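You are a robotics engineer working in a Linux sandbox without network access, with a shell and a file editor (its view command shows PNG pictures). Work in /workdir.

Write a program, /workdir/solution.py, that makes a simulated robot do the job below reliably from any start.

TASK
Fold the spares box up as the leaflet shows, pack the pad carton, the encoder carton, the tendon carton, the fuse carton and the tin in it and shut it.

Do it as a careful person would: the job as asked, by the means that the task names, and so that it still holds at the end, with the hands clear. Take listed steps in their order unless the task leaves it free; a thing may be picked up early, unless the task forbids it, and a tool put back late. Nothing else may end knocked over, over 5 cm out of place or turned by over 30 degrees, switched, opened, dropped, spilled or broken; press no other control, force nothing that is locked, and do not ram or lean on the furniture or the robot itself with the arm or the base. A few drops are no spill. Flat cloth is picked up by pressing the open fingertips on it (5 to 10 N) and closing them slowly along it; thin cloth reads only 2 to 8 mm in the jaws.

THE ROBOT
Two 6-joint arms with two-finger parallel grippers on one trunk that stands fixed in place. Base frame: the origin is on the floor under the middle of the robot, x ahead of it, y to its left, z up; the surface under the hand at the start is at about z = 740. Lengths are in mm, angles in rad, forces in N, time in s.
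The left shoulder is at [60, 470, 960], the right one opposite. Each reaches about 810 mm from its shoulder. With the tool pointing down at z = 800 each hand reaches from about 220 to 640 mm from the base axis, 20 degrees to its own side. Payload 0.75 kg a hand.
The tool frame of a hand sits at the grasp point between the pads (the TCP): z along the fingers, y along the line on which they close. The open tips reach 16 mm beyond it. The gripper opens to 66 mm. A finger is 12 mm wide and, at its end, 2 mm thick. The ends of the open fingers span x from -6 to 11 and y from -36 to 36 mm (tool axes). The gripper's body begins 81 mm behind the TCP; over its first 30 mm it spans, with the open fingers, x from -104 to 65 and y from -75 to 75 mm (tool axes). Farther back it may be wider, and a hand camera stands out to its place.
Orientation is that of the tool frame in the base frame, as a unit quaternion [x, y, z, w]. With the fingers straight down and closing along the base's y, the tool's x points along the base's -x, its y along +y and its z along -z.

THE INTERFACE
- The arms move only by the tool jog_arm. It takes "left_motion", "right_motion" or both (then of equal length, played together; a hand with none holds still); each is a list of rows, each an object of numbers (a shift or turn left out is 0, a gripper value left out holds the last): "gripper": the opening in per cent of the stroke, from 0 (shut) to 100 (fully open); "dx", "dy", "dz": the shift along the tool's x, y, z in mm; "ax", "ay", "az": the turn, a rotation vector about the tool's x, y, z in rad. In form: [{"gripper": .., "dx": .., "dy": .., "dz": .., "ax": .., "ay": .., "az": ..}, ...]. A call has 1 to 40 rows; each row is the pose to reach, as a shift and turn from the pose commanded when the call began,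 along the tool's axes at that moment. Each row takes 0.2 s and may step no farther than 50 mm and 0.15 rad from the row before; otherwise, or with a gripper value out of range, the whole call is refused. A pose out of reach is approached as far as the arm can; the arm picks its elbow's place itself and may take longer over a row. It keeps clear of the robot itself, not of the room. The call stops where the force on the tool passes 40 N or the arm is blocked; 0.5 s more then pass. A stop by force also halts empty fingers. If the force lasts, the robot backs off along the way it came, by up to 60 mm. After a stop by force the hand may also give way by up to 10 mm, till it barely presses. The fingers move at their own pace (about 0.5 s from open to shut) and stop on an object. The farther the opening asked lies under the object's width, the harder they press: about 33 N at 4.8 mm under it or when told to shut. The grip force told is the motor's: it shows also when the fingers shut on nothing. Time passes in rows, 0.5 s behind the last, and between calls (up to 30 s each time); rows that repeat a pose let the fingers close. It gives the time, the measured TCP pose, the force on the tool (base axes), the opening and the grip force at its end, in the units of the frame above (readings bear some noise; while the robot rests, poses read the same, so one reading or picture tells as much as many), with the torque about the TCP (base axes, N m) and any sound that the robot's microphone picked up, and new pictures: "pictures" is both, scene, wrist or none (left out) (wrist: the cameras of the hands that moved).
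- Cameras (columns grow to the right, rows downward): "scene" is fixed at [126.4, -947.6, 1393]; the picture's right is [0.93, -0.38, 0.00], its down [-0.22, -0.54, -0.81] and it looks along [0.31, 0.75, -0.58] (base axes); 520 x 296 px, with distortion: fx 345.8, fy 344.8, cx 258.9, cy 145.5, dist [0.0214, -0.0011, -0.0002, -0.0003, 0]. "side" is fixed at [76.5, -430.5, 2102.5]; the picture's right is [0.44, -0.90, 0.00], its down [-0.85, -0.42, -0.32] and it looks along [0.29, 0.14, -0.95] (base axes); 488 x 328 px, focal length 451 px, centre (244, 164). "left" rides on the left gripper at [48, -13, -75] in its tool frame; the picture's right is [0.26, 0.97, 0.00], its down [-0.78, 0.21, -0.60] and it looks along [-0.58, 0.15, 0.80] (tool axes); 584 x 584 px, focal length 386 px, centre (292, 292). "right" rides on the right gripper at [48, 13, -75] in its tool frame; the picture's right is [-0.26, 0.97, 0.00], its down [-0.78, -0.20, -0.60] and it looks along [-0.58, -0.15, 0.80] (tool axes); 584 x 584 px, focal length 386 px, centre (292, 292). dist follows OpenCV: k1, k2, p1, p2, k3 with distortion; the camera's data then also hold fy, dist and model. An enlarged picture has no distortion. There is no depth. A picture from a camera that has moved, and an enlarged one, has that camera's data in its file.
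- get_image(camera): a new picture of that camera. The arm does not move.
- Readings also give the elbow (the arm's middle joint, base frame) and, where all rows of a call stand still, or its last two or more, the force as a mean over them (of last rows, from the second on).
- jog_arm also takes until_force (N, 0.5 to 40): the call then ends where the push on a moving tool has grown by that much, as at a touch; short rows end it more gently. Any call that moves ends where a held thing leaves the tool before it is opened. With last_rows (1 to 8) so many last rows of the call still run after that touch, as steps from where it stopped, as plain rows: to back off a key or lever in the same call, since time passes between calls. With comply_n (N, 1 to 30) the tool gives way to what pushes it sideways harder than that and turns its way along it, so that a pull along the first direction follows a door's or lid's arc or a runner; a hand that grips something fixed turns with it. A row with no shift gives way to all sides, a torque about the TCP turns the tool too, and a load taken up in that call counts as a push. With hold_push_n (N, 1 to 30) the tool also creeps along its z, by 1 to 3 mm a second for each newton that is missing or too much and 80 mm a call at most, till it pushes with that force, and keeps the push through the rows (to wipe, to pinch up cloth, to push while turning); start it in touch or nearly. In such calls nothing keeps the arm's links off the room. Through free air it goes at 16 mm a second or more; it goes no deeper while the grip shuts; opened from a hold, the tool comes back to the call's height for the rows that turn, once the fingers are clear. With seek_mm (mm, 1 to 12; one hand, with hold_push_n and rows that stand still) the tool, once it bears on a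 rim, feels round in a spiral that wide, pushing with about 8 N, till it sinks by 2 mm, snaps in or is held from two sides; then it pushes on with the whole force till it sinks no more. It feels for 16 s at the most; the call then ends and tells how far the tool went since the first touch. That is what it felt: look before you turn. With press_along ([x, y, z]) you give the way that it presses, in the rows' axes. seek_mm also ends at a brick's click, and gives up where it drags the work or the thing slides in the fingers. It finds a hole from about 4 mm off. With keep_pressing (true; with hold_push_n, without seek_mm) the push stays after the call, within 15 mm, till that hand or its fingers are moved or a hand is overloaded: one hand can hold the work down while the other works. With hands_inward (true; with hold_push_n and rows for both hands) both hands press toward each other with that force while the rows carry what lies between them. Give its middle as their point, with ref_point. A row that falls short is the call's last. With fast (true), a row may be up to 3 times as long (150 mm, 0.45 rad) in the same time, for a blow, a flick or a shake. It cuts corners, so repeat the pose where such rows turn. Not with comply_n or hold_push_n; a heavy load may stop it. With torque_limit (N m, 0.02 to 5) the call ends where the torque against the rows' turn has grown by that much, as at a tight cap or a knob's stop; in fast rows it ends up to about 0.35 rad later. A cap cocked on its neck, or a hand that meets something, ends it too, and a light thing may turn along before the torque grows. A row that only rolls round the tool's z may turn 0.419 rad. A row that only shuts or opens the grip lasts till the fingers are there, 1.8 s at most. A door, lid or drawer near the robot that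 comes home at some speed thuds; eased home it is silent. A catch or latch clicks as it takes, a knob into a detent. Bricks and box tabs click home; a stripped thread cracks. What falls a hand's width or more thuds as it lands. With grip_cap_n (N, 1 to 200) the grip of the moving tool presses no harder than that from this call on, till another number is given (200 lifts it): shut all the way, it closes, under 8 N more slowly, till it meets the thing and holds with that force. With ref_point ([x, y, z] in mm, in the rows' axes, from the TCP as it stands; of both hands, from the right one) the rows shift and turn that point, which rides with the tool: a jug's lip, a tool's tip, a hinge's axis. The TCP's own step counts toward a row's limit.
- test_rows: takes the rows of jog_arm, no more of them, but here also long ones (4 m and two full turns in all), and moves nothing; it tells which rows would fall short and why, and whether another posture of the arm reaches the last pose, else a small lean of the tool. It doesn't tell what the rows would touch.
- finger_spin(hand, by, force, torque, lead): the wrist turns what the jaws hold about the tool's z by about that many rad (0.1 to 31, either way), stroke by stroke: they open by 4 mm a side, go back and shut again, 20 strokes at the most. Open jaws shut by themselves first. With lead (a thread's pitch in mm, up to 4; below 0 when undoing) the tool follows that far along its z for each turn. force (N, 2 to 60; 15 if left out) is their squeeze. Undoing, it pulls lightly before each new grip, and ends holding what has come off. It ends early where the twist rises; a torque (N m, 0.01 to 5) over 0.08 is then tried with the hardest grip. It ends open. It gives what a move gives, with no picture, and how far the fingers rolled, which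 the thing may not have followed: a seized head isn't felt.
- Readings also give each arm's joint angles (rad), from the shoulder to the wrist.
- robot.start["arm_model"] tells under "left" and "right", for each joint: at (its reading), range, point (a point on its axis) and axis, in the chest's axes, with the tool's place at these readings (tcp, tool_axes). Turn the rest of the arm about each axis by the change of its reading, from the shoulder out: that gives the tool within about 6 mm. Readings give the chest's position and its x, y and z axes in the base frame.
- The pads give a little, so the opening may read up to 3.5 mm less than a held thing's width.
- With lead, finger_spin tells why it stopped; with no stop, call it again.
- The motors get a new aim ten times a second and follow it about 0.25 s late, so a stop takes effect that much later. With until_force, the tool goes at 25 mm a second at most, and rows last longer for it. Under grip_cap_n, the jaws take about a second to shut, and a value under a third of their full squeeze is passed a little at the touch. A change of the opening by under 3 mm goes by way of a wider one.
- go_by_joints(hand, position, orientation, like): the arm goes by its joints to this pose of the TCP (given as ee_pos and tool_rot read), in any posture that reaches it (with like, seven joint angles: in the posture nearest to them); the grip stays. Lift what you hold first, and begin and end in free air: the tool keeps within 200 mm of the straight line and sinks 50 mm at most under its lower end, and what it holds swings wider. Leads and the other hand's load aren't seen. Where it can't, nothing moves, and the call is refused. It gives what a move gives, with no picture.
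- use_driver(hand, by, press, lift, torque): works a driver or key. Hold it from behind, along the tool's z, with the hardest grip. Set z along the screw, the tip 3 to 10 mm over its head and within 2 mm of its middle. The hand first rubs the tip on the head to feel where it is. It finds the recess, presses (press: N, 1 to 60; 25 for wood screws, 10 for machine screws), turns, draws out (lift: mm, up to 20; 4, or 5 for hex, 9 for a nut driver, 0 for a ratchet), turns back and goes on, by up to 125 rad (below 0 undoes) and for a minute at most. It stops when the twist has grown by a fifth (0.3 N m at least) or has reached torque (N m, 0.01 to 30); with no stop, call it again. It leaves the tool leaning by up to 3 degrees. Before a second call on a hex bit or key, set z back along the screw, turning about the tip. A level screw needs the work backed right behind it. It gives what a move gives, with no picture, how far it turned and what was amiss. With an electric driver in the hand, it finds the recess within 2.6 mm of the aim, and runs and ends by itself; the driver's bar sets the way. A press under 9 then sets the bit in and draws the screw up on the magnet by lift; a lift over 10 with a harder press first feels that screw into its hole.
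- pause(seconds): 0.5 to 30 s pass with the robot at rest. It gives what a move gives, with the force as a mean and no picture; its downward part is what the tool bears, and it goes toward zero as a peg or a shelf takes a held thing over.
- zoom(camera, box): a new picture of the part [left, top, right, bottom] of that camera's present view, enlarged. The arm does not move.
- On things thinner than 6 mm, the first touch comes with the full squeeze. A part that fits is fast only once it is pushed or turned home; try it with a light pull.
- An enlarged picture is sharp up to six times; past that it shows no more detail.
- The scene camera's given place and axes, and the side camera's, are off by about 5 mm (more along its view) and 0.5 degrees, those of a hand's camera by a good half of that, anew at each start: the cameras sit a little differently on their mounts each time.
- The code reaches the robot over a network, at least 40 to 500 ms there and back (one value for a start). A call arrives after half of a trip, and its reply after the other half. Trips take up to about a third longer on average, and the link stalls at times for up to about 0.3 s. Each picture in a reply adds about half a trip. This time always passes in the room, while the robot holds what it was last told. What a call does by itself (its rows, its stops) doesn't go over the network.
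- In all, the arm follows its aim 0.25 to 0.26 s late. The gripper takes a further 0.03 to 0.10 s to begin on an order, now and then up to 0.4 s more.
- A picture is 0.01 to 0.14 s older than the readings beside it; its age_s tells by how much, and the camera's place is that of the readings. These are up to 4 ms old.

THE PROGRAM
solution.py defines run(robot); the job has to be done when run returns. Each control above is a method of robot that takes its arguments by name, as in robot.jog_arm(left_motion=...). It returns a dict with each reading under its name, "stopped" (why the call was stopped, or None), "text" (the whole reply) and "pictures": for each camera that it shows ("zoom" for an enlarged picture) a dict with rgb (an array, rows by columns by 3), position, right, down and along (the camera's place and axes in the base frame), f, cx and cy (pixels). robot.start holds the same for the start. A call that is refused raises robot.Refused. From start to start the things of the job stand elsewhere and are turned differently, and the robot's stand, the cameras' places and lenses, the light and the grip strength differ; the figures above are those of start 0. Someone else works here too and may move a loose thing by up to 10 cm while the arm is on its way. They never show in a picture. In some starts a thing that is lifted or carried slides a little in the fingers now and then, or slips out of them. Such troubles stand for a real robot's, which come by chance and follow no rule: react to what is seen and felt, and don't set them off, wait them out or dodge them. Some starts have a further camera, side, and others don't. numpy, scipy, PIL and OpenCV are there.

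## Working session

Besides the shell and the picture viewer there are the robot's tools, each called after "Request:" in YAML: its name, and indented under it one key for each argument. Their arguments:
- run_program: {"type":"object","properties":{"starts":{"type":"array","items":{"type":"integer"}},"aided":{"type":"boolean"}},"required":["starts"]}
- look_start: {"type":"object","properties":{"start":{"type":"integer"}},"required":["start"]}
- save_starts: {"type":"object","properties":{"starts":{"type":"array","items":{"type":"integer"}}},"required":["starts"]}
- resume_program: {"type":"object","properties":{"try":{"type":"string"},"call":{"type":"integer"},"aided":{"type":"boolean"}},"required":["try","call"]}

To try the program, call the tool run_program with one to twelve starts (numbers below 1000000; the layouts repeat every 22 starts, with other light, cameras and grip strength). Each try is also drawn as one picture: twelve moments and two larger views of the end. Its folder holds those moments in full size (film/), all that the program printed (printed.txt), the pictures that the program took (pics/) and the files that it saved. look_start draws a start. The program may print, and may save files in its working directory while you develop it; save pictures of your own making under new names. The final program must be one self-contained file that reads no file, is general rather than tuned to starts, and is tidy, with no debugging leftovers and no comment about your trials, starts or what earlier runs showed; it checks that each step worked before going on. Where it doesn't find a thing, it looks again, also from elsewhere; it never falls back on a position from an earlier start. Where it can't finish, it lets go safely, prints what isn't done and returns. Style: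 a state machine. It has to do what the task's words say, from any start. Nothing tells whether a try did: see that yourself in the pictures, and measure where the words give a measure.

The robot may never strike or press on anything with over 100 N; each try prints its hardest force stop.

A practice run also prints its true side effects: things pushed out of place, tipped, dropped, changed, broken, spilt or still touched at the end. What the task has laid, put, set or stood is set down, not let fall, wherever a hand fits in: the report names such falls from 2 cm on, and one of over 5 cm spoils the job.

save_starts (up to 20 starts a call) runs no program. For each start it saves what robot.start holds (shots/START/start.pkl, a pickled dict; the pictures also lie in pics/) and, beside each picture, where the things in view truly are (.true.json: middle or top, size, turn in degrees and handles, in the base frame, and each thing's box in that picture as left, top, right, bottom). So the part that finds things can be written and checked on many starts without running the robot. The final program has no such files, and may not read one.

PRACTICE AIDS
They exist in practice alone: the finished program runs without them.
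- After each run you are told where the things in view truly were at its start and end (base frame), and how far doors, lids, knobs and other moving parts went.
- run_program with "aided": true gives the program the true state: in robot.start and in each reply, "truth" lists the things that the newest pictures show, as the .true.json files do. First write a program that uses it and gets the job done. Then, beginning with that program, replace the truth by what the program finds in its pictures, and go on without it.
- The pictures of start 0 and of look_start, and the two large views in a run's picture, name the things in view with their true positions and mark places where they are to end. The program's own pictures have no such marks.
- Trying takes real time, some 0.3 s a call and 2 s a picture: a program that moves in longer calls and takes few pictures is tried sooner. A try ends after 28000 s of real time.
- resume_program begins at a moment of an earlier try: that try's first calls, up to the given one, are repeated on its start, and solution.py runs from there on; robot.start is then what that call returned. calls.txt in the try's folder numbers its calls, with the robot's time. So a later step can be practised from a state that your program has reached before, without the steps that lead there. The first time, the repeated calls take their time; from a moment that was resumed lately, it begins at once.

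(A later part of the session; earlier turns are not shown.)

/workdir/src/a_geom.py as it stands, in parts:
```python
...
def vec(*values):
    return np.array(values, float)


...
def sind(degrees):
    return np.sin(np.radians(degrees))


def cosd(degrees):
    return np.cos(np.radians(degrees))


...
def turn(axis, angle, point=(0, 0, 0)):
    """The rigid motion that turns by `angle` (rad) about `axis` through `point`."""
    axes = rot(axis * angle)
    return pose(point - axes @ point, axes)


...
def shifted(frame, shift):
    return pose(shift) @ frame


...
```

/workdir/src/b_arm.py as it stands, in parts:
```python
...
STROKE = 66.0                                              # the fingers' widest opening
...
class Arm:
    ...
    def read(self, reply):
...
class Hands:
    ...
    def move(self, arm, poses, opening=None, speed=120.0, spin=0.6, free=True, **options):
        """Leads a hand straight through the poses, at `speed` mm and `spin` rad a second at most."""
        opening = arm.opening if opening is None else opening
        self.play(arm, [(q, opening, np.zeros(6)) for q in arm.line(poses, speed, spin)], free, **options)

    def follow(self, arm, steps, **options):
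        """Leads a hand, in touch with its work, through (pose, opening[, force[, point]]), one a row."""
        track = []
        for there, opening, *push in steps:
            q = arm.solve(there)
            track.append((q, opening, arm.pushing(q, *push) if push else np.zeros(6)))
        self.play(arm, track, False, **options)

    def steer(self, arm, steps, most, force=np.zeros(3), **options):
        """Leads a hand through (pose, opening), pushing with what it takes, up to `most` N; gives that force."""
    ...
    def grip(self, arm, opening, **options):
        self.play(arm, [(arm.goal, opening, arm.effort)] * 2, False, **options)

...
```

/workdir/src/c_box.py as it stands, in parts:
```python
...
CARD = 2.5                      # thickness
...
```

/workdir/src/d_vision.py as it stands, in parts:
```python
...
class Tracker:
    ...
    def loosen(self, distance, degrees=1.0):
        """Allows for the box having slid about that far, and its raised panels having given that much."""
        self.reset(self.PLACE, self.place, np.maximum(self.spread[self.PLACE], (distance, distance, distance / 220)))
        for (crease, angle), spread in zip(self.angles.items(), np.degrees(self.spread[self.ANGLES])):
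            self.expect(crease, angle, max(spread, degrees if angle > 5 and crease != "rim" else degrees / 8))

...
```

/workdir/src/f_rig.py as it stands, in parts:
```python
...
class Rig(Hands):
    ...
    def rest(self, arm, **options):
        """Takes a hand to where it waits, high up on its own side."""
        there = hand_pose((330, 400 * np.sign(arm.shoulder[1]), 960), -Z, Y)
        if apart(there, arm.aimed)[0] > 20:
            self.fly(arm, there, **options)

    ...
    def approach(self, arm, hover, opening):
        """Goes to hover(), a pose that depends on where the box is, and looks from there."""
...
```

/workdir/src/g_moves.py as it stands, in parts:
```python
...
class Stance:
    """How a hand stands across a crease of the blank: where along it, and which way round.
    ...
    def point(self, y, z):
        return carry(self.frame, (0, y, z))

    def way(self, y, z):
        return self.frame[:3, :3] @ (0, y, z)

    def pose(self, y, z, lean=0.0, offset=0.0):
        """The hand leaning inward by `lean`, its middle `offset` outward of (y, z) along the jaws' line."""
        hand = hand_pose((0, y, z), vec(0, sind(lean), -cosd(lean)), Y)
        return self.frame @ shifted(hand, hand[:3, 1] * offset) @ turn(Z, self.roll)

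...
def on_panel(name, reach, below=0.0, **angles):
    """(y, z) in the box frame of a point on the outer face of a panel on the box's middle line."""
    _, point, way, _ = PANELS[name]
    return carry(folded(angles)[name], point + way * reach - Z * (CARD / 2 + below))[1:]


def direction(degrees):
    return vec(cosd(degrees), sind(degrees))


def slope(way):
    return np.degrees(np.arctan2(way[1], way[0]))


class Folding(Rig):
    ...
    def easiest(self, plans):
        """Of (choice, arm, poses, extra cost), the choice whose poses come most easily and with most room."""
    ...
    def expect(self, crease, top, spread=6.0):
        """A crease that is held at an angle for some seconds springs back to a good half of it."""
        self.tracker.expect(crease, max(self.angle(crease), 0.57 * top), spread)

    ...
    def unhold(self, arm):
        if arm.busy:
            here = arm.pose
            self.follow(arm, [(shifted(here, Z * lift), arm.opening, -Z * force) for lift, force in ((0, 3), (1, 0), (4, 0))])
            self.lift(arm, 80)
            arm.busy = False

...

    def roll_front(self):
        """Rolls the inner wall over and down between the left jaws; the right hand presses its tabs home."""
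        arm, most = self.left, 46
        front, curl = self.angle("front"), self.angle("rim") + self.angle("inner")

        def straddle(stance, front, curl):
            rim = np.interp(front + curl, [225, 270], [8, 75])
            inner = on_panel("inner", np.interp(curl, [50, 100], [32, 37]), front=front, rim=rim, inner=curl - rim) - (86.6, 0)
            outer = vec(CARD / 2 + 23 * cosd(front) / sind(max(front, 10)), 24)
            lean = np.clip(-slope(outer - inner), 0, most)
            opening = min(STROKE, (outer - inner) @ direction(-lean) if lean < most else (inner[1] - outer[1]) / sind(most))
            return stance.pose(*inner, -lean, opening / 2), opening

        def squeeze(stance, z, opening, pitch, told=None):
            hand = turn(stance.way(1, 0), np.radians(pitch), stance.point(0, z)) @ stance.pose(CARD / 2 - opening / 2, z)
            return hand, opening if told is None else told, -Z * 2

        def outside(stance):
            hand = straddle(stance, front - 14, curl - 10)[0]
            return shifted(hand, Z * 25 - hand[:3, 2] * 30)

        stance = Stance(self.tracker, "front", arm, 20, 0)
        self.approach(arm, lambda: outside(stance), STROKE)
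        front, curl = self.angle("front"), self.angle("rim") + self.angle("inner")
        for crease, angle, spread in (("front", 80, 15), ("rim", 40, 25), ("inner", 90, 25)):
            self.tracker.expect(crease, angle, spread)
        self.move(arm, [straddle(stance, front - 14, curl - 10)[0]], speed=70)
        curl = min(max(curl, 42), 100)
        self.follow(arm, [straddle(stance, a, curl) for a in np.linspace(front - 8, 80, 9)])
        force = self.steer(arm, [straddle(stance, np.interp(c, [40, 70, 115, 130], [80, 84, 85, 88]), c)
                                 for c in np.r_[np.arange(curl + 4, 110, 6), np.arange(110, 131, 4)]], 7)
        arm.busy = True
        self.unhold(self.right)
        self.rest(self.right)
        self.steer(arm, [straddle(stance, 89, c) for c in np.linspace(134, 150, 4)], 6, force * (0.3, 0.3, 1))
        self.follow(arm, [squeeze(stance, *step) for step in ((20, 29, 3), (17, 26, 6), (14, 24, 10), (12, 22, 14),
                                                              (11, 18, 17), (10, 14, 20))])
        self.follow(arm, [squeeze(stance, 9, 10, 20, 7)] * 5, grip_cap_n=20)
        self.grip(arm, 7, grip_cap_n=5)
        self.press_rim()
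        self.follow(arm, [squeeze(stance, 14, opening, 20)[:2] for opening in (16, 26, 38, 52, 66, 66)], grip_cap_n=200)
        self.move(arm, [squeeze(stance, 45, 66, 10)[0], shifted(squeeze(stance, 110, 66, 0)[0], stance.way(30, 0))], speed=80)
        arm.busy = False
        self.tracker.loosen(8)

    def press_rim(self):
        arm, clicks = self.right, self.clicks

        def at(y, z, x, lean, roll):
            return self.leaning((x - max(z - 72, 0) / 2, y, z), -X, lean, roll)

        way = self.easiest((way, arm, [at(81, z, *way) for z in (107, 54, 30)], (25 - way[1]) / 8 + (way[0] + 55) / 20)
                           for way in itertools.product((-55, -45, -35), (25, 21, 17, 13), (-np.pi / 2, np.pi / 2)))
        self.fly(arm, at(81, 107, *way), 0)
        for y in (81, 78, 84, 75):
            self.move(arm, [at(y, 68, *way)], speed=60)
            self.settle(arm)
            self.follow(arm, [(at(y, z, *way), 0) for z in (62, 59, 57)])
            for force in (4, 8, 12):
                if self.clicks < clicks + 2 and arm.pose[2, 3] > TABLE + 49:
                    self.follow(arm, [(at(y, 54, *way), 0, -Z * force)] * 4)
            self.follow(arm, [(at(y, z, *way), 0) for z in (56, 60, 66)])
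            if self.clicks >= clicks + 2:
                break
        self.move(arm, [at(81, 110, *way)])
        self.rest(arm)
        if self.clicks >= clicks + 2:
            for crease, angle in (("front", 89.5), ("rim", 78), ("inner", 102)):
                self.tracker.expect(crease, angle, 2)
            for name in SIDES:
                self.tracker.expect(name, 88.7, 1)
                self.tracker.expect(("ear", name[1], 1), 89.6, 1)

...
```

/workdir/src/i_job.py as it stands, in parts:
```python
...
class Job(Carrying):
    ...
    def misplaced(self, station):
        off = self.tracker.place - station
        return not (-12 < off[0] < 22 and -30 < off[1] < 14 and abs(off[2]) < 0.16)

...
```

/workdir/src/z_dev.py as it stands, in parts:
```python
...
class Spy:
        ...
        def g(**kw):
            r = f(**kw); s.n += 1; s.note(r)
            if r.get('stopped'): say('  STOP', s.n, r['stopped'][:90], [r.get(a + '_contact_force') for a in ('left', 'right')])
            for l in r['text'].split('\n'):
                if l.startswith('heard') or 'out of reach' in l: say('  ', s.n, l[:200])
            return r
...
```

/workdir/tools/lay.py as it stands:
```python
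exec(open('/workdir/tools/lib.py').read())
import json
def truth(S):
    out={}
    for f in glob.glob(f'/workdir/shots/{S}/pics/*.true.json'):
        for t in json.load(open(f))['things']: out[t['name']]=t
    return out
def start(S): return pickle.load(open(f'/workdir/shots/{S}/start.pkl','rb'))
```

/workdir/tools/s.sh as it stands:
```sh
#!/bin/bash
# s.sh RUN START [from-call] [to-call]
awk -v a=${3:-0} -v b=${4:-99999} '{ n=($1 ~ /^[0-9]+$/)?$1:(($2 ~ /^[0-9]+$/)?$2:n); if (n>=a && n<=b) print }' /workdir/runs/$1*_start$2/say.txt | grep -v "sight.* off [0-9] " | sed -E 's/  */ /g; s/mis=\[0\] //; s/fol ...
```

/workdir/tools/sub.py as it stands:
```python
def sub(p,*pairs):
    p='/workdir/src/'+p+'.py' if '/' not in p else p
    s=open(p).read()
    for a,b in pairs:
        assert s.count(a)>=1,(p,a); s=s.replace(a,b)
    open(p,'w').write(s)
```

```bash
cd /workdir; tools/s.sh 075 14 | grep -v "^ F"
```

```text
362 t=675 front roll_front
 363 l free at [21.7 194.2 87.7] d [1.7 0.4 3.8] w=65.9/66 g=0.1 | s+=80 s-=80 inner=32.3 front=41.2 [354, -39]
 364 look l mis=[612] box [354.5 -39. 0.5] err [0.5 0. -0.5] front=40 inner=35(32) s+=81 s-=81
 365 l free at [20.4 172.4 39.7] d [0.4 -0.2 2.1] w=65.9/66 g=0 | s+=80 s-=80 inner=32.3 front=41.2 [354, -39]
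 366 l at [23.2 103.9 64.] d [3.2 1.1 1.7] w=65.8/66 g=0 | s+=80 s-=80 inner=39.7 rim=3.6 front=76.9 [354, -39]
 367 l at [23.3 97.3 62.1] d [3.3 1.6 3.2] w=66.1/66 g=0.1 | s+=80 s-=80 inner=43.7 rim=4.7 front=79.1 [354, -39]
 368 l at [23. 88.1 56.6] d [3. 0.1 2.5] w=65.7/66 g=0.6 | s-=80 inner=51.9 rim=6.9 front=81.4 [354, -39]
 369 l at [21.1 85.3 48.5] d [1.1 2.9 0.5] w=65.8/66 g=0.7 | s-=80 inner=64.6 rim=10.2 front=79.8 [354, -39]
 370 l at [21.5 73.3 46.4] d [1.5 -2.4 2.] w=56.6/57 g=0.4 | s-=80 inner=67.3 rim=11.2 front=86 [354, -39]
 371 l at [20.8 73.9 38.4] d [0.8 1.8 -2.1] w=49.3/49 g=1.9 | s-=80 inner=88.2 rim=12.2 front=82.8 [354, -39]
 372 l at [20.8 70.1 38.1] d [0.8 -2.2 0.8] w=44.9/44 g=6.2 | s-=81 inner=92.2 rim=9.3 front=87 e-+=95 [354, -39]
 373 l at [20.3 71.4 38.4] d [0.3 -1.2 3.8] w=41/40 g=4.6 | s-=82 inner=95.7 rim=8.6 front=90 e-+=98 [354, -39]
 374 l at [20.8 71.1 38.3] d [0.8 -1.8 6.4] w=35.7/36 g=3.2 | s-=84 inner=101.3 rim=9.4 front=89.7 e-+=96 [354, -39]
 375 l at [21. 71. 36.5] d [1. -2.2 5.9] w=35.3/34 g=2 | s-=82 inner=102.7 rim=12 front=90.7 e++=91 e-+=92 [354, -39]
 376 r [other w=35.2 g=1] at [3.5 -37.1 5.] d [1.5 0.6 -1.1] w=0/0 g=24.2 | s-=82 inner=105.5 rim=14 front=90.6 e++=91 e-+=91 [354, -39]
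 377 r free [other w=35.1 g=1.6] at [3.6 -38. 87.3] d [1.6 -0.3 1.3] w=0/0 g=24 | s+=83 s-=83 inner=108.5 rim=14.2 front=90.6 e++=91 e-+=91 [354, -39]
 378 r free [other w=34.9 g=1.2] at [-28.8 -360.6 219.5] d [-1. 0.2 -0.5] w=0/0 g=24.1 | s+=84 s-=84 inner=113.8 rim=14.2 front=90.5 e++=91 e-+=91 [354, -39]
 379 l at [19.1 75.4 28.9] d [-0.9 1. 0.8] w=32.7/29 g=1.9 | s+=84 s-=84 inner=117.1 rim=17.1 front=89.7 [354, -39]
 380 l at [19.4 76.5 27.5] d [-0.6 0.3 1.9] w=26/24 g=10.7 | s+=85 s-=85 inner=117.9 rim=24 front=89.7 [354, -37]
 381 l at [20.6 79.7 18.6] d [0.6 -1.1 8.6] w=17.8/14 g=22.3 | s+=87 s-=87 inner=124.3 rim=38.3 front=90.4 [356, -37]
 382 l at [21. 83. 15.5] d [1. 0.2 6.5] w=9.1/7 g=15 | s+=87 s-=87 inner=122.6 rim=54.9 front=90.6 [356, -38]
 383 l at [21.1 82.8 15.2] d [1.1 -0.1 6.2] w=9.9/7 g=6.6 | s+=88 s-=88 inner=120.6 rim=56.7 front=90.5 [356, -38]
 way (-55, 21, -1.5707963267948966)
 384 r free [other w=9.4 g=4.5] at [-77.8 83.2 108.5] d [-5.3 2.2 1.5] w=0/0 g=24 | s+=88 s-=88 inner=119.5 rim=59.2 front=90.5 [357, -38]
 385 r free [other w=9.2 g=4.1] at [-55. 82.1 69.9] d [-0. 1.1 1.9] w=0/0 g=24.8 | s+=88 s-=88 inner=119.4 rim=59.5 front=90.5 [357, -38]
 386 r free [other w=9.2 g=4.1] at [-54.5 80.3 67.6] d [0.5 -0.7 -0.4] w=0/0 g=23.7 | s+=88 s-=88 inner=119.3 rim=59.7 front=90.5 [357, -38]
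 387 r [other w=9.2 g=4.6] at [-55. 77.3 54.] d [0. -3.7 -3.] w=0/0 g=24.3 | s+=88 s-=88 inner=119.2 rim=59.8 front=90.5 [357, -38]
 388 r [other w=8.6 g=3.6] at [-54.7 77.8 53.5] d [0.3 -3.2 -0.5] w=0/0 g=23.9 | s+=88 s-=88 inner=118.7 rim=60.8 front=90.5 [357, -38, 742] 1
 389 r [other w=9.4 g=4.2] at [-54.6 77.8 52.3] d [0.4 -3.2 -1.7] w=0/0 g=24.3 | s+=88 s-=88 inner=107.7 rim=72.4 front=90 [356, -38, 743] 1
 390 heard: click, click
 390 r [other w=9.3 g=3.7] at [-54.3 77.1 51.2] d [0.7 -3.9 -2.8] w=0/0 g=24.8 | s+=89 s-=89 inner=100.3 rim=80.1 front=89.9 [356, -38, 742] 1
 391 r [other w=9.4 g=4] at [-54.5 80.8 62.7] d [0.5 -0.2 -3.3] w=0/0 g=23.9 | s+=89 s-=89 inner=100.3 rim=80.1 front=89.6 [356, -38]
 392 r free [other w=9.4 g=4.5] at [-77.9 83.4 108.8] d [-3.9 2.4 -1.2] w=0/0 g=24.3 | s+=89 s-=89 inner=100.3 rim=80.1 front=89.6 [356, -38]
 393 r free [other w=9.4 g=4] at [-30.6 -361.9 214.8] d [-2.8 -1.1 -5.2] w=0/0 g=24.5 | s+=89 s-=89 inner=100.3 rim=80.1 front=89.6 [356, -38]
 TROUBLE 393 roll_front the left hand can't reach [374. 16. 754.]
393 t=723 front withdraw
 394 l at [22.8 83.8 11.] d [1.2 0.2 1.2] w=44.2/44 g=0 | s+=89 s-=89 inner=100.3 rim=78.7 front=89.6 [356, -38]
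 395 l free at [48.9 83.5 86.3] d [-0.3 -0.3 1.3] w=44.2/44 g=0 | s+=89 s-=89 inner=100.3 rim=78.7 front=89.6 [356, -38]
 396 l free at [-20.9 438.1 220.9] d [-0.5 -1.1 0.9] w=44.2/44 g=0 | [356, -38]
396 t=730 front survey
 402 look srl mis=[0, 0, 0] box [360.1 -37. 1.1] err [4.1 1. 0.1] front=92(90) rim=77(79) inner=105~6(100) s+=89 s-=89
 404 look r box [360.2 -37.1 1.] err [4.2 0.9 0.] front=91 rim=77 inner=105~6 s+=89 s-=89
 405 look r box [360.2 -37.1 1.] err [4.2 0.9 0.] front=91 rim=77 inner=105~6 s+=89 s-=89
 406 look r box [360.2 -37.2 1.] err [4.2 0.8 0.] front=91 rim=77 inner=105~6 s+=89 s-=89
END 406 front t=750 real=142 cpu=7 box [360.2 -37.2 1.] err [4.2 0.8 0.] front=91 rim=77 inner=105~6 s+=89 s-=89
```

```bash
cd /workdir; python3 - <<'E'
exec(open('/workdir/tools/sub.py').read())
s=open('/workdir/src/g_moves.py').read()
a=s.index("    def roll_front(self):"); b=s.index("    def press_rim(self):")
s=s[:a]+'''    def roll_front(self):
        """Rolls the inner wall over and down between the left jaws; the right hand presses its tabs home."""
        arm, most = self.left, 46

        def straddle(stance, front, curl):
            rim = np.interp(front + curl, [225, 270], [8, 75])
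            reach = np.interp(curl, [50, 100], [32, 37])
            inner = on_panel("inner", reach, front=front, rim=rim, inner=curl - rim) - (86.6, 0)
            outer = vec(CARD / 2 + 23 * cosd(front) / sind(max(front, 10)), 24)
            lean = np.clip(-slope(outer - inner), 0, most)
            opening = min(STROKE, (outer - inner) @ direction(-lean) if lean < most else (inner - outer)[1] / sind(most))
            return stance.pose(*inner, -lean, opening / 2), opening

        def squeeze(stance, z, opening, pitch, lean=0.0):
            aside = turn(stance.way(1, 0), np.radians(pitch), stance.point(0, z))
            return aside @ stance.pose(CARD / 2, z, -lean, -opening / 2)

        def now():
            return self.angle("front"), self.angle("rim") + self.angle("inner")

        def outside(stance, distance):
            hand = straddle(stance, now()[0] - 14, now()[1] - 10)[0]
            return shifted(hand, (Z - hand[:3, 2]) * distance)

        stances = [Stance(self.tracker, "front", arm, station, 0) for station in (20, 12, 4)]
        stance, pitch = self.easiest(((s, pitch), arm, [outside(s, 28), straddle(s, 86, 130)[0], squeeze(s, 9, 10, pitch)],
                                      (20 - s.station) / 4 + (20 - pitch) / 2) for s in stances for pitch in (20, 16, 12))
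        self.approach(arm, lambda: outside(stance, 28), STROKE)
        front, curl = now()
        self.move(arm, [outside(stance, 0)], speed=70)
        for crease, angle, spread in (("front", 60, 20), ("rim", 25, 20), ("inner", 65, 25)):
            self.tracker.expect(crease, angle, spread)
        curl = np.clip(curl, 42, 100)
        self.follow(arm, [straddle(stance, angle, curl) for angle in np.linspace(front - 8, 80, 9)])
        force = self.steer(arm, [straddle(stance, np.interp(c, [40, 70, 115, 130], [80, 83, 84, 87]), c)
                                 for c in np.r_[np.arange(curl + 4, 110, 6), np.arange(110, 131, 4)]], 7)
        arm.busy = True
        self.unhold(self.right)
        self.rest(self.right)
        self.steer(arm, [straddle(stance, 89, c) for c in np.linspace(134, 150, 4)], 6, force * (0.3, 0.3, 1))
        self.follow(arm, [(squeeze(stance, z, opening, pitch * share), opening, -Z * 2) for z, opening, share in (
            (20, 29, 0.15), (17, 26, 0.3), (14, 24, 0.5), (12, 22, 0.7), (11, 18, 0.85), (10, 14, 1))])
        self.follow(arm, [(squeeze(stance, 9, 10, pitch), 7, -Z * 2)] * 5, grip_cap_n=20)
        self.grip(arm, 7, grip_cap_n=5)
        self.press_rim()
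        self.follow(arm, [(squeeze(stance, 14 + 8 * k, 16 + 50 * k, pitch * (1 - k), 8 * k), 16 + 50 * k)
                          for k in (0, 0.2, 0.4, 0.6, 0.8, 1, 1)], grip_cap_n=200)
        self.move(arm, [shifted(arm.aimed, stance.way(*way)) for way in ((3, 25), (30, 90))], speed=80)
        arm.busy = False
        self.tracker.loosen(8)

'''+s[b:]
open('/workdir/src/g_moves.py','w').write(s)
sub('g_moves',("for force in (4, 8, 12):","for force in (6, 11, 15):"),("itertools.product((-55, -45, -35)","itertools.product((-66, -55, -45, -35)"),("(way[0] + 55) / 20","abs(way[0] + 55) / 20"))
sub('i_job',("-12 < off[0] < 22 and -30 < off[1] < 14","-12 < off[0] < 20 and -22 < off[1] < 16"))
E
cat > ex/a.py <<'E'
VERBOSE=('raise_back','withdraw','lift_lid','tuck_flap','press_lid')
STOP_AT = lambda g: g.tries[g.state] > (g.state=='fold_front')
E
python3 tools/dry.py 14; ./b ex/a.py 075_start14 406
```

```text
== 14 Not done: the front wall; the lid's wings and flap; the back wall; the packing; shutting the lid.
   t=880 cpu=13 moves=3 roll_front l ('front', 20, 0) 20 strain 3.4 room 4 ; roll_front l ('front', 20, 0) 20 strain 3.4 room 4 ; roll_front l ('front', 20, 0) 20 strain 3.4 room 4 ; roll_front l ('front', 20, 0) 20 strain 3.4 room 4 ; roll_front l ('front', 20, 0) 20 strain 3.4 room 4 ; roll_front l ('front', 20, 0) 20 strain 3.4 room 4
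2289 lines/workdir/src/b_arm.py:304: RuntimeWarning: divide by zero encountered in scalar divide
  force = force * min(1, most / np.linalg.norm(force))
```

Request:
resume_program:
  try: "075_start14"
  call: 406
  aided: true

```text
start 14: the program ran to its end; ended at 1210 s after 260 calls; force stops 0; side effects: none; picture: runs/076_start14/film.png
truly, at the start (base frame, mm): spares box middle [352.0, -164.0, 741.0], turned -176.0 degrees; pad carton middle [352.0, 107.0, 749.0], turned 105.0 degrees; spares box inside top [352.0, -166.0, 743.0], turned -176.0 degrees; encoder carton middle [333.0, 206.0, 750.0], turned 29.0 degrees; tendon carton middle [562.0, 183.0, 749.0], turned -138.0 degrees; fuse carton middle [433.0, 133.0, 749.0], turned 119.0 degrees; tin middle [636.0, 120.0, 749.0], turned 178.0 degrees; spares box right side middle [245.0, -172.0, 741.0], turned to -0.0 degrees (shut 90.0, open 0.0); spares box front wall middle [343.0, -52.0, 741.0], turned to -0.0 degrees (shut 90.0, open 0.0); spares box right front ear middle [237.0, -60.0, 741.0], turned to -0.0 degrees (shut 90.0, open 0.0); spares box wall top middle [341.0, -23.0, 741.0], turned to -0.0 degrees (shut 90.0, open 0.0); spares box back wall middle [361.0, -276.0, 741.0], turned to -0.0 degrees (shut 90.0, open 0.0); spares box left side middle [459.0, -155.0, 741.0], turned to -0.0 degrees (shut 90.0, open 0.0); spares box inner wall middle [339.0, 5.0, 741.0], turned to -0.0 degrees (shut 90.0, open 0.0); spares box right back ear middle [254.0, -284.0, 741.0], turned to 0.0 degrees (shut 90.0, open 0.0); spares box left front ear middle [450.0, -43.0, 741.0], turned to -0.0 degrees (shut 90.0, open 0.0)
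truly, at the end (base frame, mm): spares box middle [374.0, -31.0, 741.0], turned 179.0 degrees; pad carton middle [340.0, -65.0, 752.0], turned -91.0 degrees; spares box inside top [374.0, -33.0, 743.0], turned 179.0 degrees; encoder carton middle [404.0, -82.0, 753.0], turned -91.0 degrees; tendon carton middle [342.0, 1.0, 752.0], turned -92.0 degrees; fuse carton middle [402.0, 12.0, 752.0], turned 0.0 degrees; tin middle [636.0, 120.0, 749.0], turned 178.0 degrees; spares box right back ear middle [319.0, -115.0, 768.0], turned to 86.0 degrees (shut 90.0, open 0.0); spares box back wall middle [372.0, -141.0, 751.0], turned to 21.8 degrees (shut 90.0, open 0.0); spares box left back ear middle [426.0, -117.0, 768.0], turned to 85.6 degrees (shut 90.0, open 0.0); spares box right side middle [291.0, -30.0, 767.0], turned to 88.5 degrees (shut 90.0, open 0.0); spares box right lid wing middle [293.0, -236.0, 809.0], turned to 88.3 degrees (shut 90.0, open 0.0); spares box lid middle [371.0, -241.0, 790.0], turned to -0.8 degrees (shut 90.0, open 0.0); spares box left side middle [456.0, -32.0, 767.0], turned to 88.6 degrees (shut 90.0, open 0.0); spares box left lid wing middle [447.0, -238.0, 809.0], turned to 91.1 degrees (shut 90.0, open 0.0); spares box wall top middle [375.0, 53.0, 793.0], turned to 76.3 degrees (shut 90.0, open 0.0)
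truly, parts that move: spares box right side turns from 90 (shut) to 0 (open) degrees: -0 at the start, -0 to 88.8 on the way, 88.5 at the end; spares box front wall turns from 90 (shut) to 0 (open) degrees: -0 at the start, -0 to 90.7 on the way, 89.6 at the end; spares box right front ear turns from 90 (shut) to 0 (open) degrees: -0 at the start, -0 to 98.3 on the way, 89.7 at the end; spares box wall top turns from 90 (shut) to 0 (open) degrees: -0 at the start, -0 to 80.1 on the way, 76.3 at the end; spares box back wall turns from 90 (shut) to 0 (open) degrees: -0 at the start, -0.3 to 22.2 on the way, 21.8 at the end; spares box left side turns from 90 (shut) to 0 (open) degrees: -0 at the start, -0 to 88.8 on the way, 88.6 at the end; spares box inner wall turns from 90 (shut) to 0 (open) degrees: -0 at the start, -0 to 124.3 on the way, 102.7 at the end; spares box right back ear turns from 90 (shut) to 0 (open) degrees: 0 at the start, 0 to 86 on the way, 86 at the end
Trouble with the packing: no hand can take the tin.
```

```bash
cd /workdir; tools/s.sh 076 14 | grep -v "^ F" | sed -E 's/ front=(89|9[0-2])[.0-9]*(\(90\))?//; s/ rim=7[6-9][.0-9]*(\(79\))?//; s/ inner=10[0-9][.0-9]*(~.)?(\(100\))?//; s/ s[+-]=(8[89]|90)//g'
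```

```text
406 t=752 lid_flaps slide [374. -42. 0.]
 stance r s- 0 0 1
 408 look r box [360.4 -40.5 0.9] err [4.4 -2.5 -0.1]
 418 look r box [377. -36.7 -0.1] err [5. -0.7 -0.1] front=93(90) s-=92(89)
 420 look r box [376.3 -35.6 0.1] err [4.3 0.4 0.1] s-=92(89)
 421 look r box [376.1 -35.4 0.1] err [4.1 0.6 0.1] s-=92(89)
421 t=771 lid_flaps tip_up [('wing', -1)]
 stance r w- -215 0 44
 423 look r mis=[108] box [375.6 -36.7 0.2] err [3.6 -0.7 0.2] front=94 s-=92(89)
 433 look r box [376.2 -37.1 -0.6] err [5.2 -0.1 -0.6] front=94 s+=91(89) s-=92(89) w-=7(10)
 434 look r box [376.1 -37.1 -0.6] err [5.1 -0.1 -0.6] front=94 s+=91(89) s-=92(89) w-=7(10)
 435 look r box [376.1 -37.1 -0.6] err [5.1 -0.1 -0.6] front=94 s+=91(89) s-=92(89) w-=6(10)
435 t=797 lid_flaps tip_up [('wing', -1)]
 stance r w- -215 0 44
 437 look r box [374.8 -37.5 -0.1] err [3.8 -0.5 -0.1] front=95 s+=91(89) s-=91(89) w-=7(10)
 449 look r box [373.7 -37.1 -0.3] err [3.7 -0.1 -0.3] front=95 s-=91(89) w-=37
 451 look r box [373. -36.6 -0.1] err [3. 0.4 -0.1] s-=91(89) w-=37
 452 look r box [372.8 -36.5 -0.1] err [2.8 0.5 -0.1] rim=75(79) s-=91(89) w-=37
452 t=827 lid_flaps stand ('wing', -1) 120
 stance r w- -215 0 120
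 454 look r mis=[117] box [373.6 -37.9 -0.1] err [3.6 -0.9 -0.1] front=94 rim=75(89) s-=91(89) w-=38
 464 look r box [376. -35.3 -0.1] err [4. -0.3 -0.1] front=94 rim=75 s-=92(89) w-=66
 466 look r box [375.7 -34.9 -0.1] err [3.7 0.1 -0.1] rim=74(79) s-=92(89) w-=66
 467 look r box [375.6 -34.8 -0.] err [3.6 0.2 -0.] rim=73(79)(89) s-=92(89) w-=66
467 t=857 lid_flaps overfold ('wing', -1) 162
 stance r w- -235 0 
 469 look r box [375.8 -36.8 0.1] err [3.8 -1.8 0.1] front=93 rim=71(89) s-=92(89) w-=66
 475 look r box [381.6 -33.3 -0.2] err [4.6 -0.3 -0.2] front=93 rim=71(89) s-=92(89) w-=88
 477 look r box [381.3 -32.9 -0.2] err [4.3 0.1 -0.2] rim=71(79) s-=92(89) w-=88
 478 look r box [381.1 -32.9 -0.2] err [4.1 0.1 -0.2] rim=70(79) s-=92(89) w-=88
478 t=884 lid_flaps tip_up [('wing', 1)]
 stance r w+ -225 3 41
 480 look r box [382.2 -33.1 -0.3] err [5.2 -0.1 -0.3] rim=70 inner=110~5 s-=92 w-=88
 491 look r box [381.4 -33.7 -0.5] err [4.4 -0.7 -0.5] rim=70 inner=110~5 w+=27 s-=92 w-=88
 493 look r box [381. -33.7 -0.5] err [4. -0.7 -0.5] front=93 rim=70(79) inner=110~5(100) w+=27(28) s-=93(89) w-=88
 494 look r box [380.9 -33.7 -0.5] err [3.9 -0.7 -0.5] front=93 rim=70(79) inner=110~5(100) w+=27(28) s-=93(89) w-=88
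494 t=914 lid_flaps tip_up [('wing', 1)]
 stance r w+ -215 3 44
 496 look r box [381.9 -33.7 -0.6] err [4.9 -0.7 -0.6] front=94 rim=70 inner=112~5 w+=28 s-=93 w-=88
 508 look r box [380.6 -33. -1.1] err [4.6 0. -0.1] front=94 rim=70 inner=112~5 w+=57 s-=93 w-=88
 509 look r box [380.7 -33. -1.1] err [4.7 -0. -0.1] front=94 rim=70 inner=112~5 w+=57 s-=93 w-=88
 510 look r box [380.7 -33. -1.1] err [4.7 -0. -0.1] front=94 rim=69 inner=112~5 w+=58 s-=93 w-=88
510 t=938 lid_flaps overfold ('wing', 1) 162
 stance r w+ -235 3 
 512 look r box [380.1 -32.9 -0.9] err [4.1 0.1 0.1] front=94 rim=69 inner=115~4 w+=58 s-=93 w-=88
 518 look r box [376.3 -34. -1.1] err [5.3 1. -0.1] front=94 rim=69 inner=115~4 w+=92 s-=93 w-=88
 520 look r box [375.2 -34. -1.] err [4.2 1. 0.] rim=69(79) inner=115~4(100) w+=92 s-=93(89) w-=88
 521 look r box [375. -34.1 -1.] err [4. 0.9 0.] rim=68(79) inner=115~4(100) w+=92 s-=93(89) w-=88
521 t=966 lid_flaps tip_up ['flap']
 stance r flap 0 3 44
 523 look r box [375.3 -34.7 -1.] err [4.3 0.3 0.] rim=68 inner=115~4 w+=92 s-=93 w-=88
 534 look r box [377.3 -35. -1.1] err [5.3 -0. -0.1] rim=68 inner=115~4 flap=29(27) w+=91 s-=93 w-=89
 536 look r box [376.7 -35.1 -1.] err [4.7 -0.1 -0.] rim=68(79) inner=115~4(100) flap=29 w+=91 s-=93(89) w-=89
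 537 look r box [376.6 -35.2 -1.] err [4.6 -0.2 -0.] rim=68(79) inner=115~4(100) flap=29 w+=91 s-=93(89) w-=89
537 t=995 lid_flaps tip_up ['flap']
 stance r flap 0 3 44
 539 look r box [376.7 -35.8 -1.1] err [4.7 -0.8 -0.1] rim=68 inner=115~4 flap=28 w+=92 s-=93 w-=89
 551 look r box [378.2 -30.8 -0.9] err [4.2 0.2 0.1] rim=68 inner=115~4 flap=58 w+=92 s-=93(89) w-=88
 553 look r box [377.5 -30.8 -0.8] err [3.5 0.2 0.2] rim=67(79) inner=115~4(100) flap=58 w+=92 s-=91(89) w-=88
 554 look r box [377.5 -31. -0.8] err [3.5 0. 0.2] rim=67(79) inner=115~4(100) flap=58 w+=92 s-=91(89) w-=88
554 t=1026 back raise_back
 stance l front 0 0 
 555 r free at [-42.3 -371.1 222.1] d [0.1 -1.4 2.1] w=66.1/66 g=0.1 | flap=58 w+=91 w-=88 [374, -31]
 556 l free at [-2.6 80.7 92.6] d [-2.6 -2.5 2.6] w=36.2/36 g=0.1 | [374, -31]
 557 look l box [376.3 -31.6 -0.8] err [2.3 -0.6 0.2] rim=67(79) inner=115~4(100) flap=58 w+=92 s-=91(89) w-=88
 558 l free at [-1.9 83.4 35.] d [-1.9 0.2 -0.] w=36.2/36 g=0.2 | [374, -31]
 559 l at [-2.3 83.8 33.3] d [-2.3 0.6 -1.7] w=8.7/0 g=31.1 | [374, -31]
 stance r flap 0 3 
 560 r free [other w=8.7 g=31.7] at [-2.8 -336.4 70.4] d [-2.8 0. 0.4] w=29.8/30 g=0 | flap=58 [374, -31]
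 561 look r box [379.4 -30.5 -1.] err [5.4 0.5 0.] rim=67(78) inner=115~4(102) flap=58 w+=92 s-=91(89) w-=88
 562 r free [other w=8.7 g=31.1] at [1.3 -310.5 22.3] d [1.3 0.8 1.2] w=29.8/30 g=0 | flap=58 w+=91 [374, -31]
 563 r [other w=8.7 g=31.4] at [2.3 -310.8 21.6] d [2.3 0.5 0.6] w=2/0 g=31.1 | flap=63 w+=91 [374, -31]
 564 r [other w=8.7 g=30.7] at [1.9 -151.2 225.1] d [1.9 0.7 1.8] w=2/0 g=30.7 | lid=11 flap=39 [375, -31, 743] 1
 566 r [other w=8.7 g=31.1] at [-0.5 -280.4 117.9] d [-0.5 0.7 0.6] w=2/0 g=31 | flap=60 w+=91 [374, -31]
 567 r [other w=8.7 g=30.8] at [-0.5 -280.3 117.9] d [-0.5 0.9 0.6] w=50.1/50 g=0.1 | flap=58 [374, -31]
 568 r free [other w=8.7 g=30.8] at [0.6 -282.9 173.1] d [0.6 1.9 3.] w=50.1/50 g=0.1 | flap=58 [374, -31]
 569 l at [-5.5 82.7 32.9] d [-2.2 0.6 -2.1] w=36.7/36 g=0 | flap=58 [374, -31]
 570 l free at [-2.6 80.9 98.2] d [0.7 -1.2 1.2] w=36.7/36 g=0.1 | flap=58 [374, -31]
 573 look r box [376.4 -30.9 -0.9] err [2.4 0.1 0.1] rim=67 inner=115~4 back=20(22) flap=59 w+=91(89) w-=87
 574 look r box [376.4 -30.8 -0.9] err [2.4 0.2 0.1] rim=67 inner=115~4 back=20(22) flap=59 w+=91 w-=87
 575 look r box [376.5 -30.8 -0.9] err [2.5 0.2 0.1] rim=67 inner=115~4 back=20(22) flap=59 w+=91 w-=87
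575 t=1064 pack transfer l pad carton lean 20 [342.9 -70.3 -1.6] True
596 t=1095 pack transfer l encoder carton lean 28 [403.7 -81.2 -1.6] True
613 t=1119 pack transfer l tendon carton lean 0 [344.1 2.7 -4.7] True
631 t=1140 pack transfer l fuse carton lean 10 [405.2 11.8 -6.3] True
648 t=1163 pack transfer r tin lean 20 [404.5 -30.2 0.2] True
 651 sight tin [698.6 -380.4 0.] base 0 off 103 err [62.6 -500.4] 2
651 t=1170 pack withdraw
 652 r at [225. -350. 75.6] d [-1.4 -1.1 0.5] w=65.4/66 g=0.1 | back=22 flap=58 w+=91 w-=88 [374, -31]
 653 r free at [219.7 -377.1 199.1] d [1.2 -0.3 4.2] w=65.4/66 g=0 | flap=58 w+=91 w-=88 [374, -31]
 654 r free at [-39.2 -368.3 222.3] d [1.5 1.6 2.3] w=65.4/66 g=0.1 | back=22 flap=58 w+=91 w-=88 [374, -31]
654 t=1176 pack survey
 660 look srl mis=[0, 0, 0] box [378.7 -30.7 -1.3] err [4.7 0.3 -0.3] rim=67(76) inner=117~6(103) back=20 flap=58(89) w+=91(88) w-=88
 663 look r box [378.6 -30.6 -1.3] err [4.6 0.4 -0.3] rim=67 inner=117~6 back=20(22) flap=58(89) w+=91 s-=91(88) w-=88
 665 look r box [378.6 -30.5 -1.3] err [4.6 0.5 -0.3] rim=67(76) inner=117~6 back=20(22) flap=58(89) w+=91 s-=91(88) e--=82(86) w-=88
 666 look r box [378.5 -30.5 -1.3] err [4.5 0.5 -0.3] rim=67(76) inner=117~6 back=20(22) flap=58(89) w+=91 s-=91(88) e--=82(86) w-=88
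END 666 pack t=1209 real=617 cpu=41 box [378.5 -30.5 -1.3] err [4.5 0.5 -0.3] rim=67(76) inner=117~6 back=20(22) flap=58(89) w+=91 s-=91(88) e--=82(86) w-=88
```

```bash
cd /workdir; ls; wc -l src/*
```

```text
b
build.py
ex
old
out
pics
runs
shots
solution.py
src
start0
tools
    97 src/a_geom.py
   320 src/b_arm.py
    96 src/c_box.py
   339 src/d_vision.py
   112 src/e_table.py
   211 src/f_rig.py
   530 src/g_moves.py
   189 src/h_carry.py
   268 src/i_job.py
   107 src/z_dev.py
  2269 total
```

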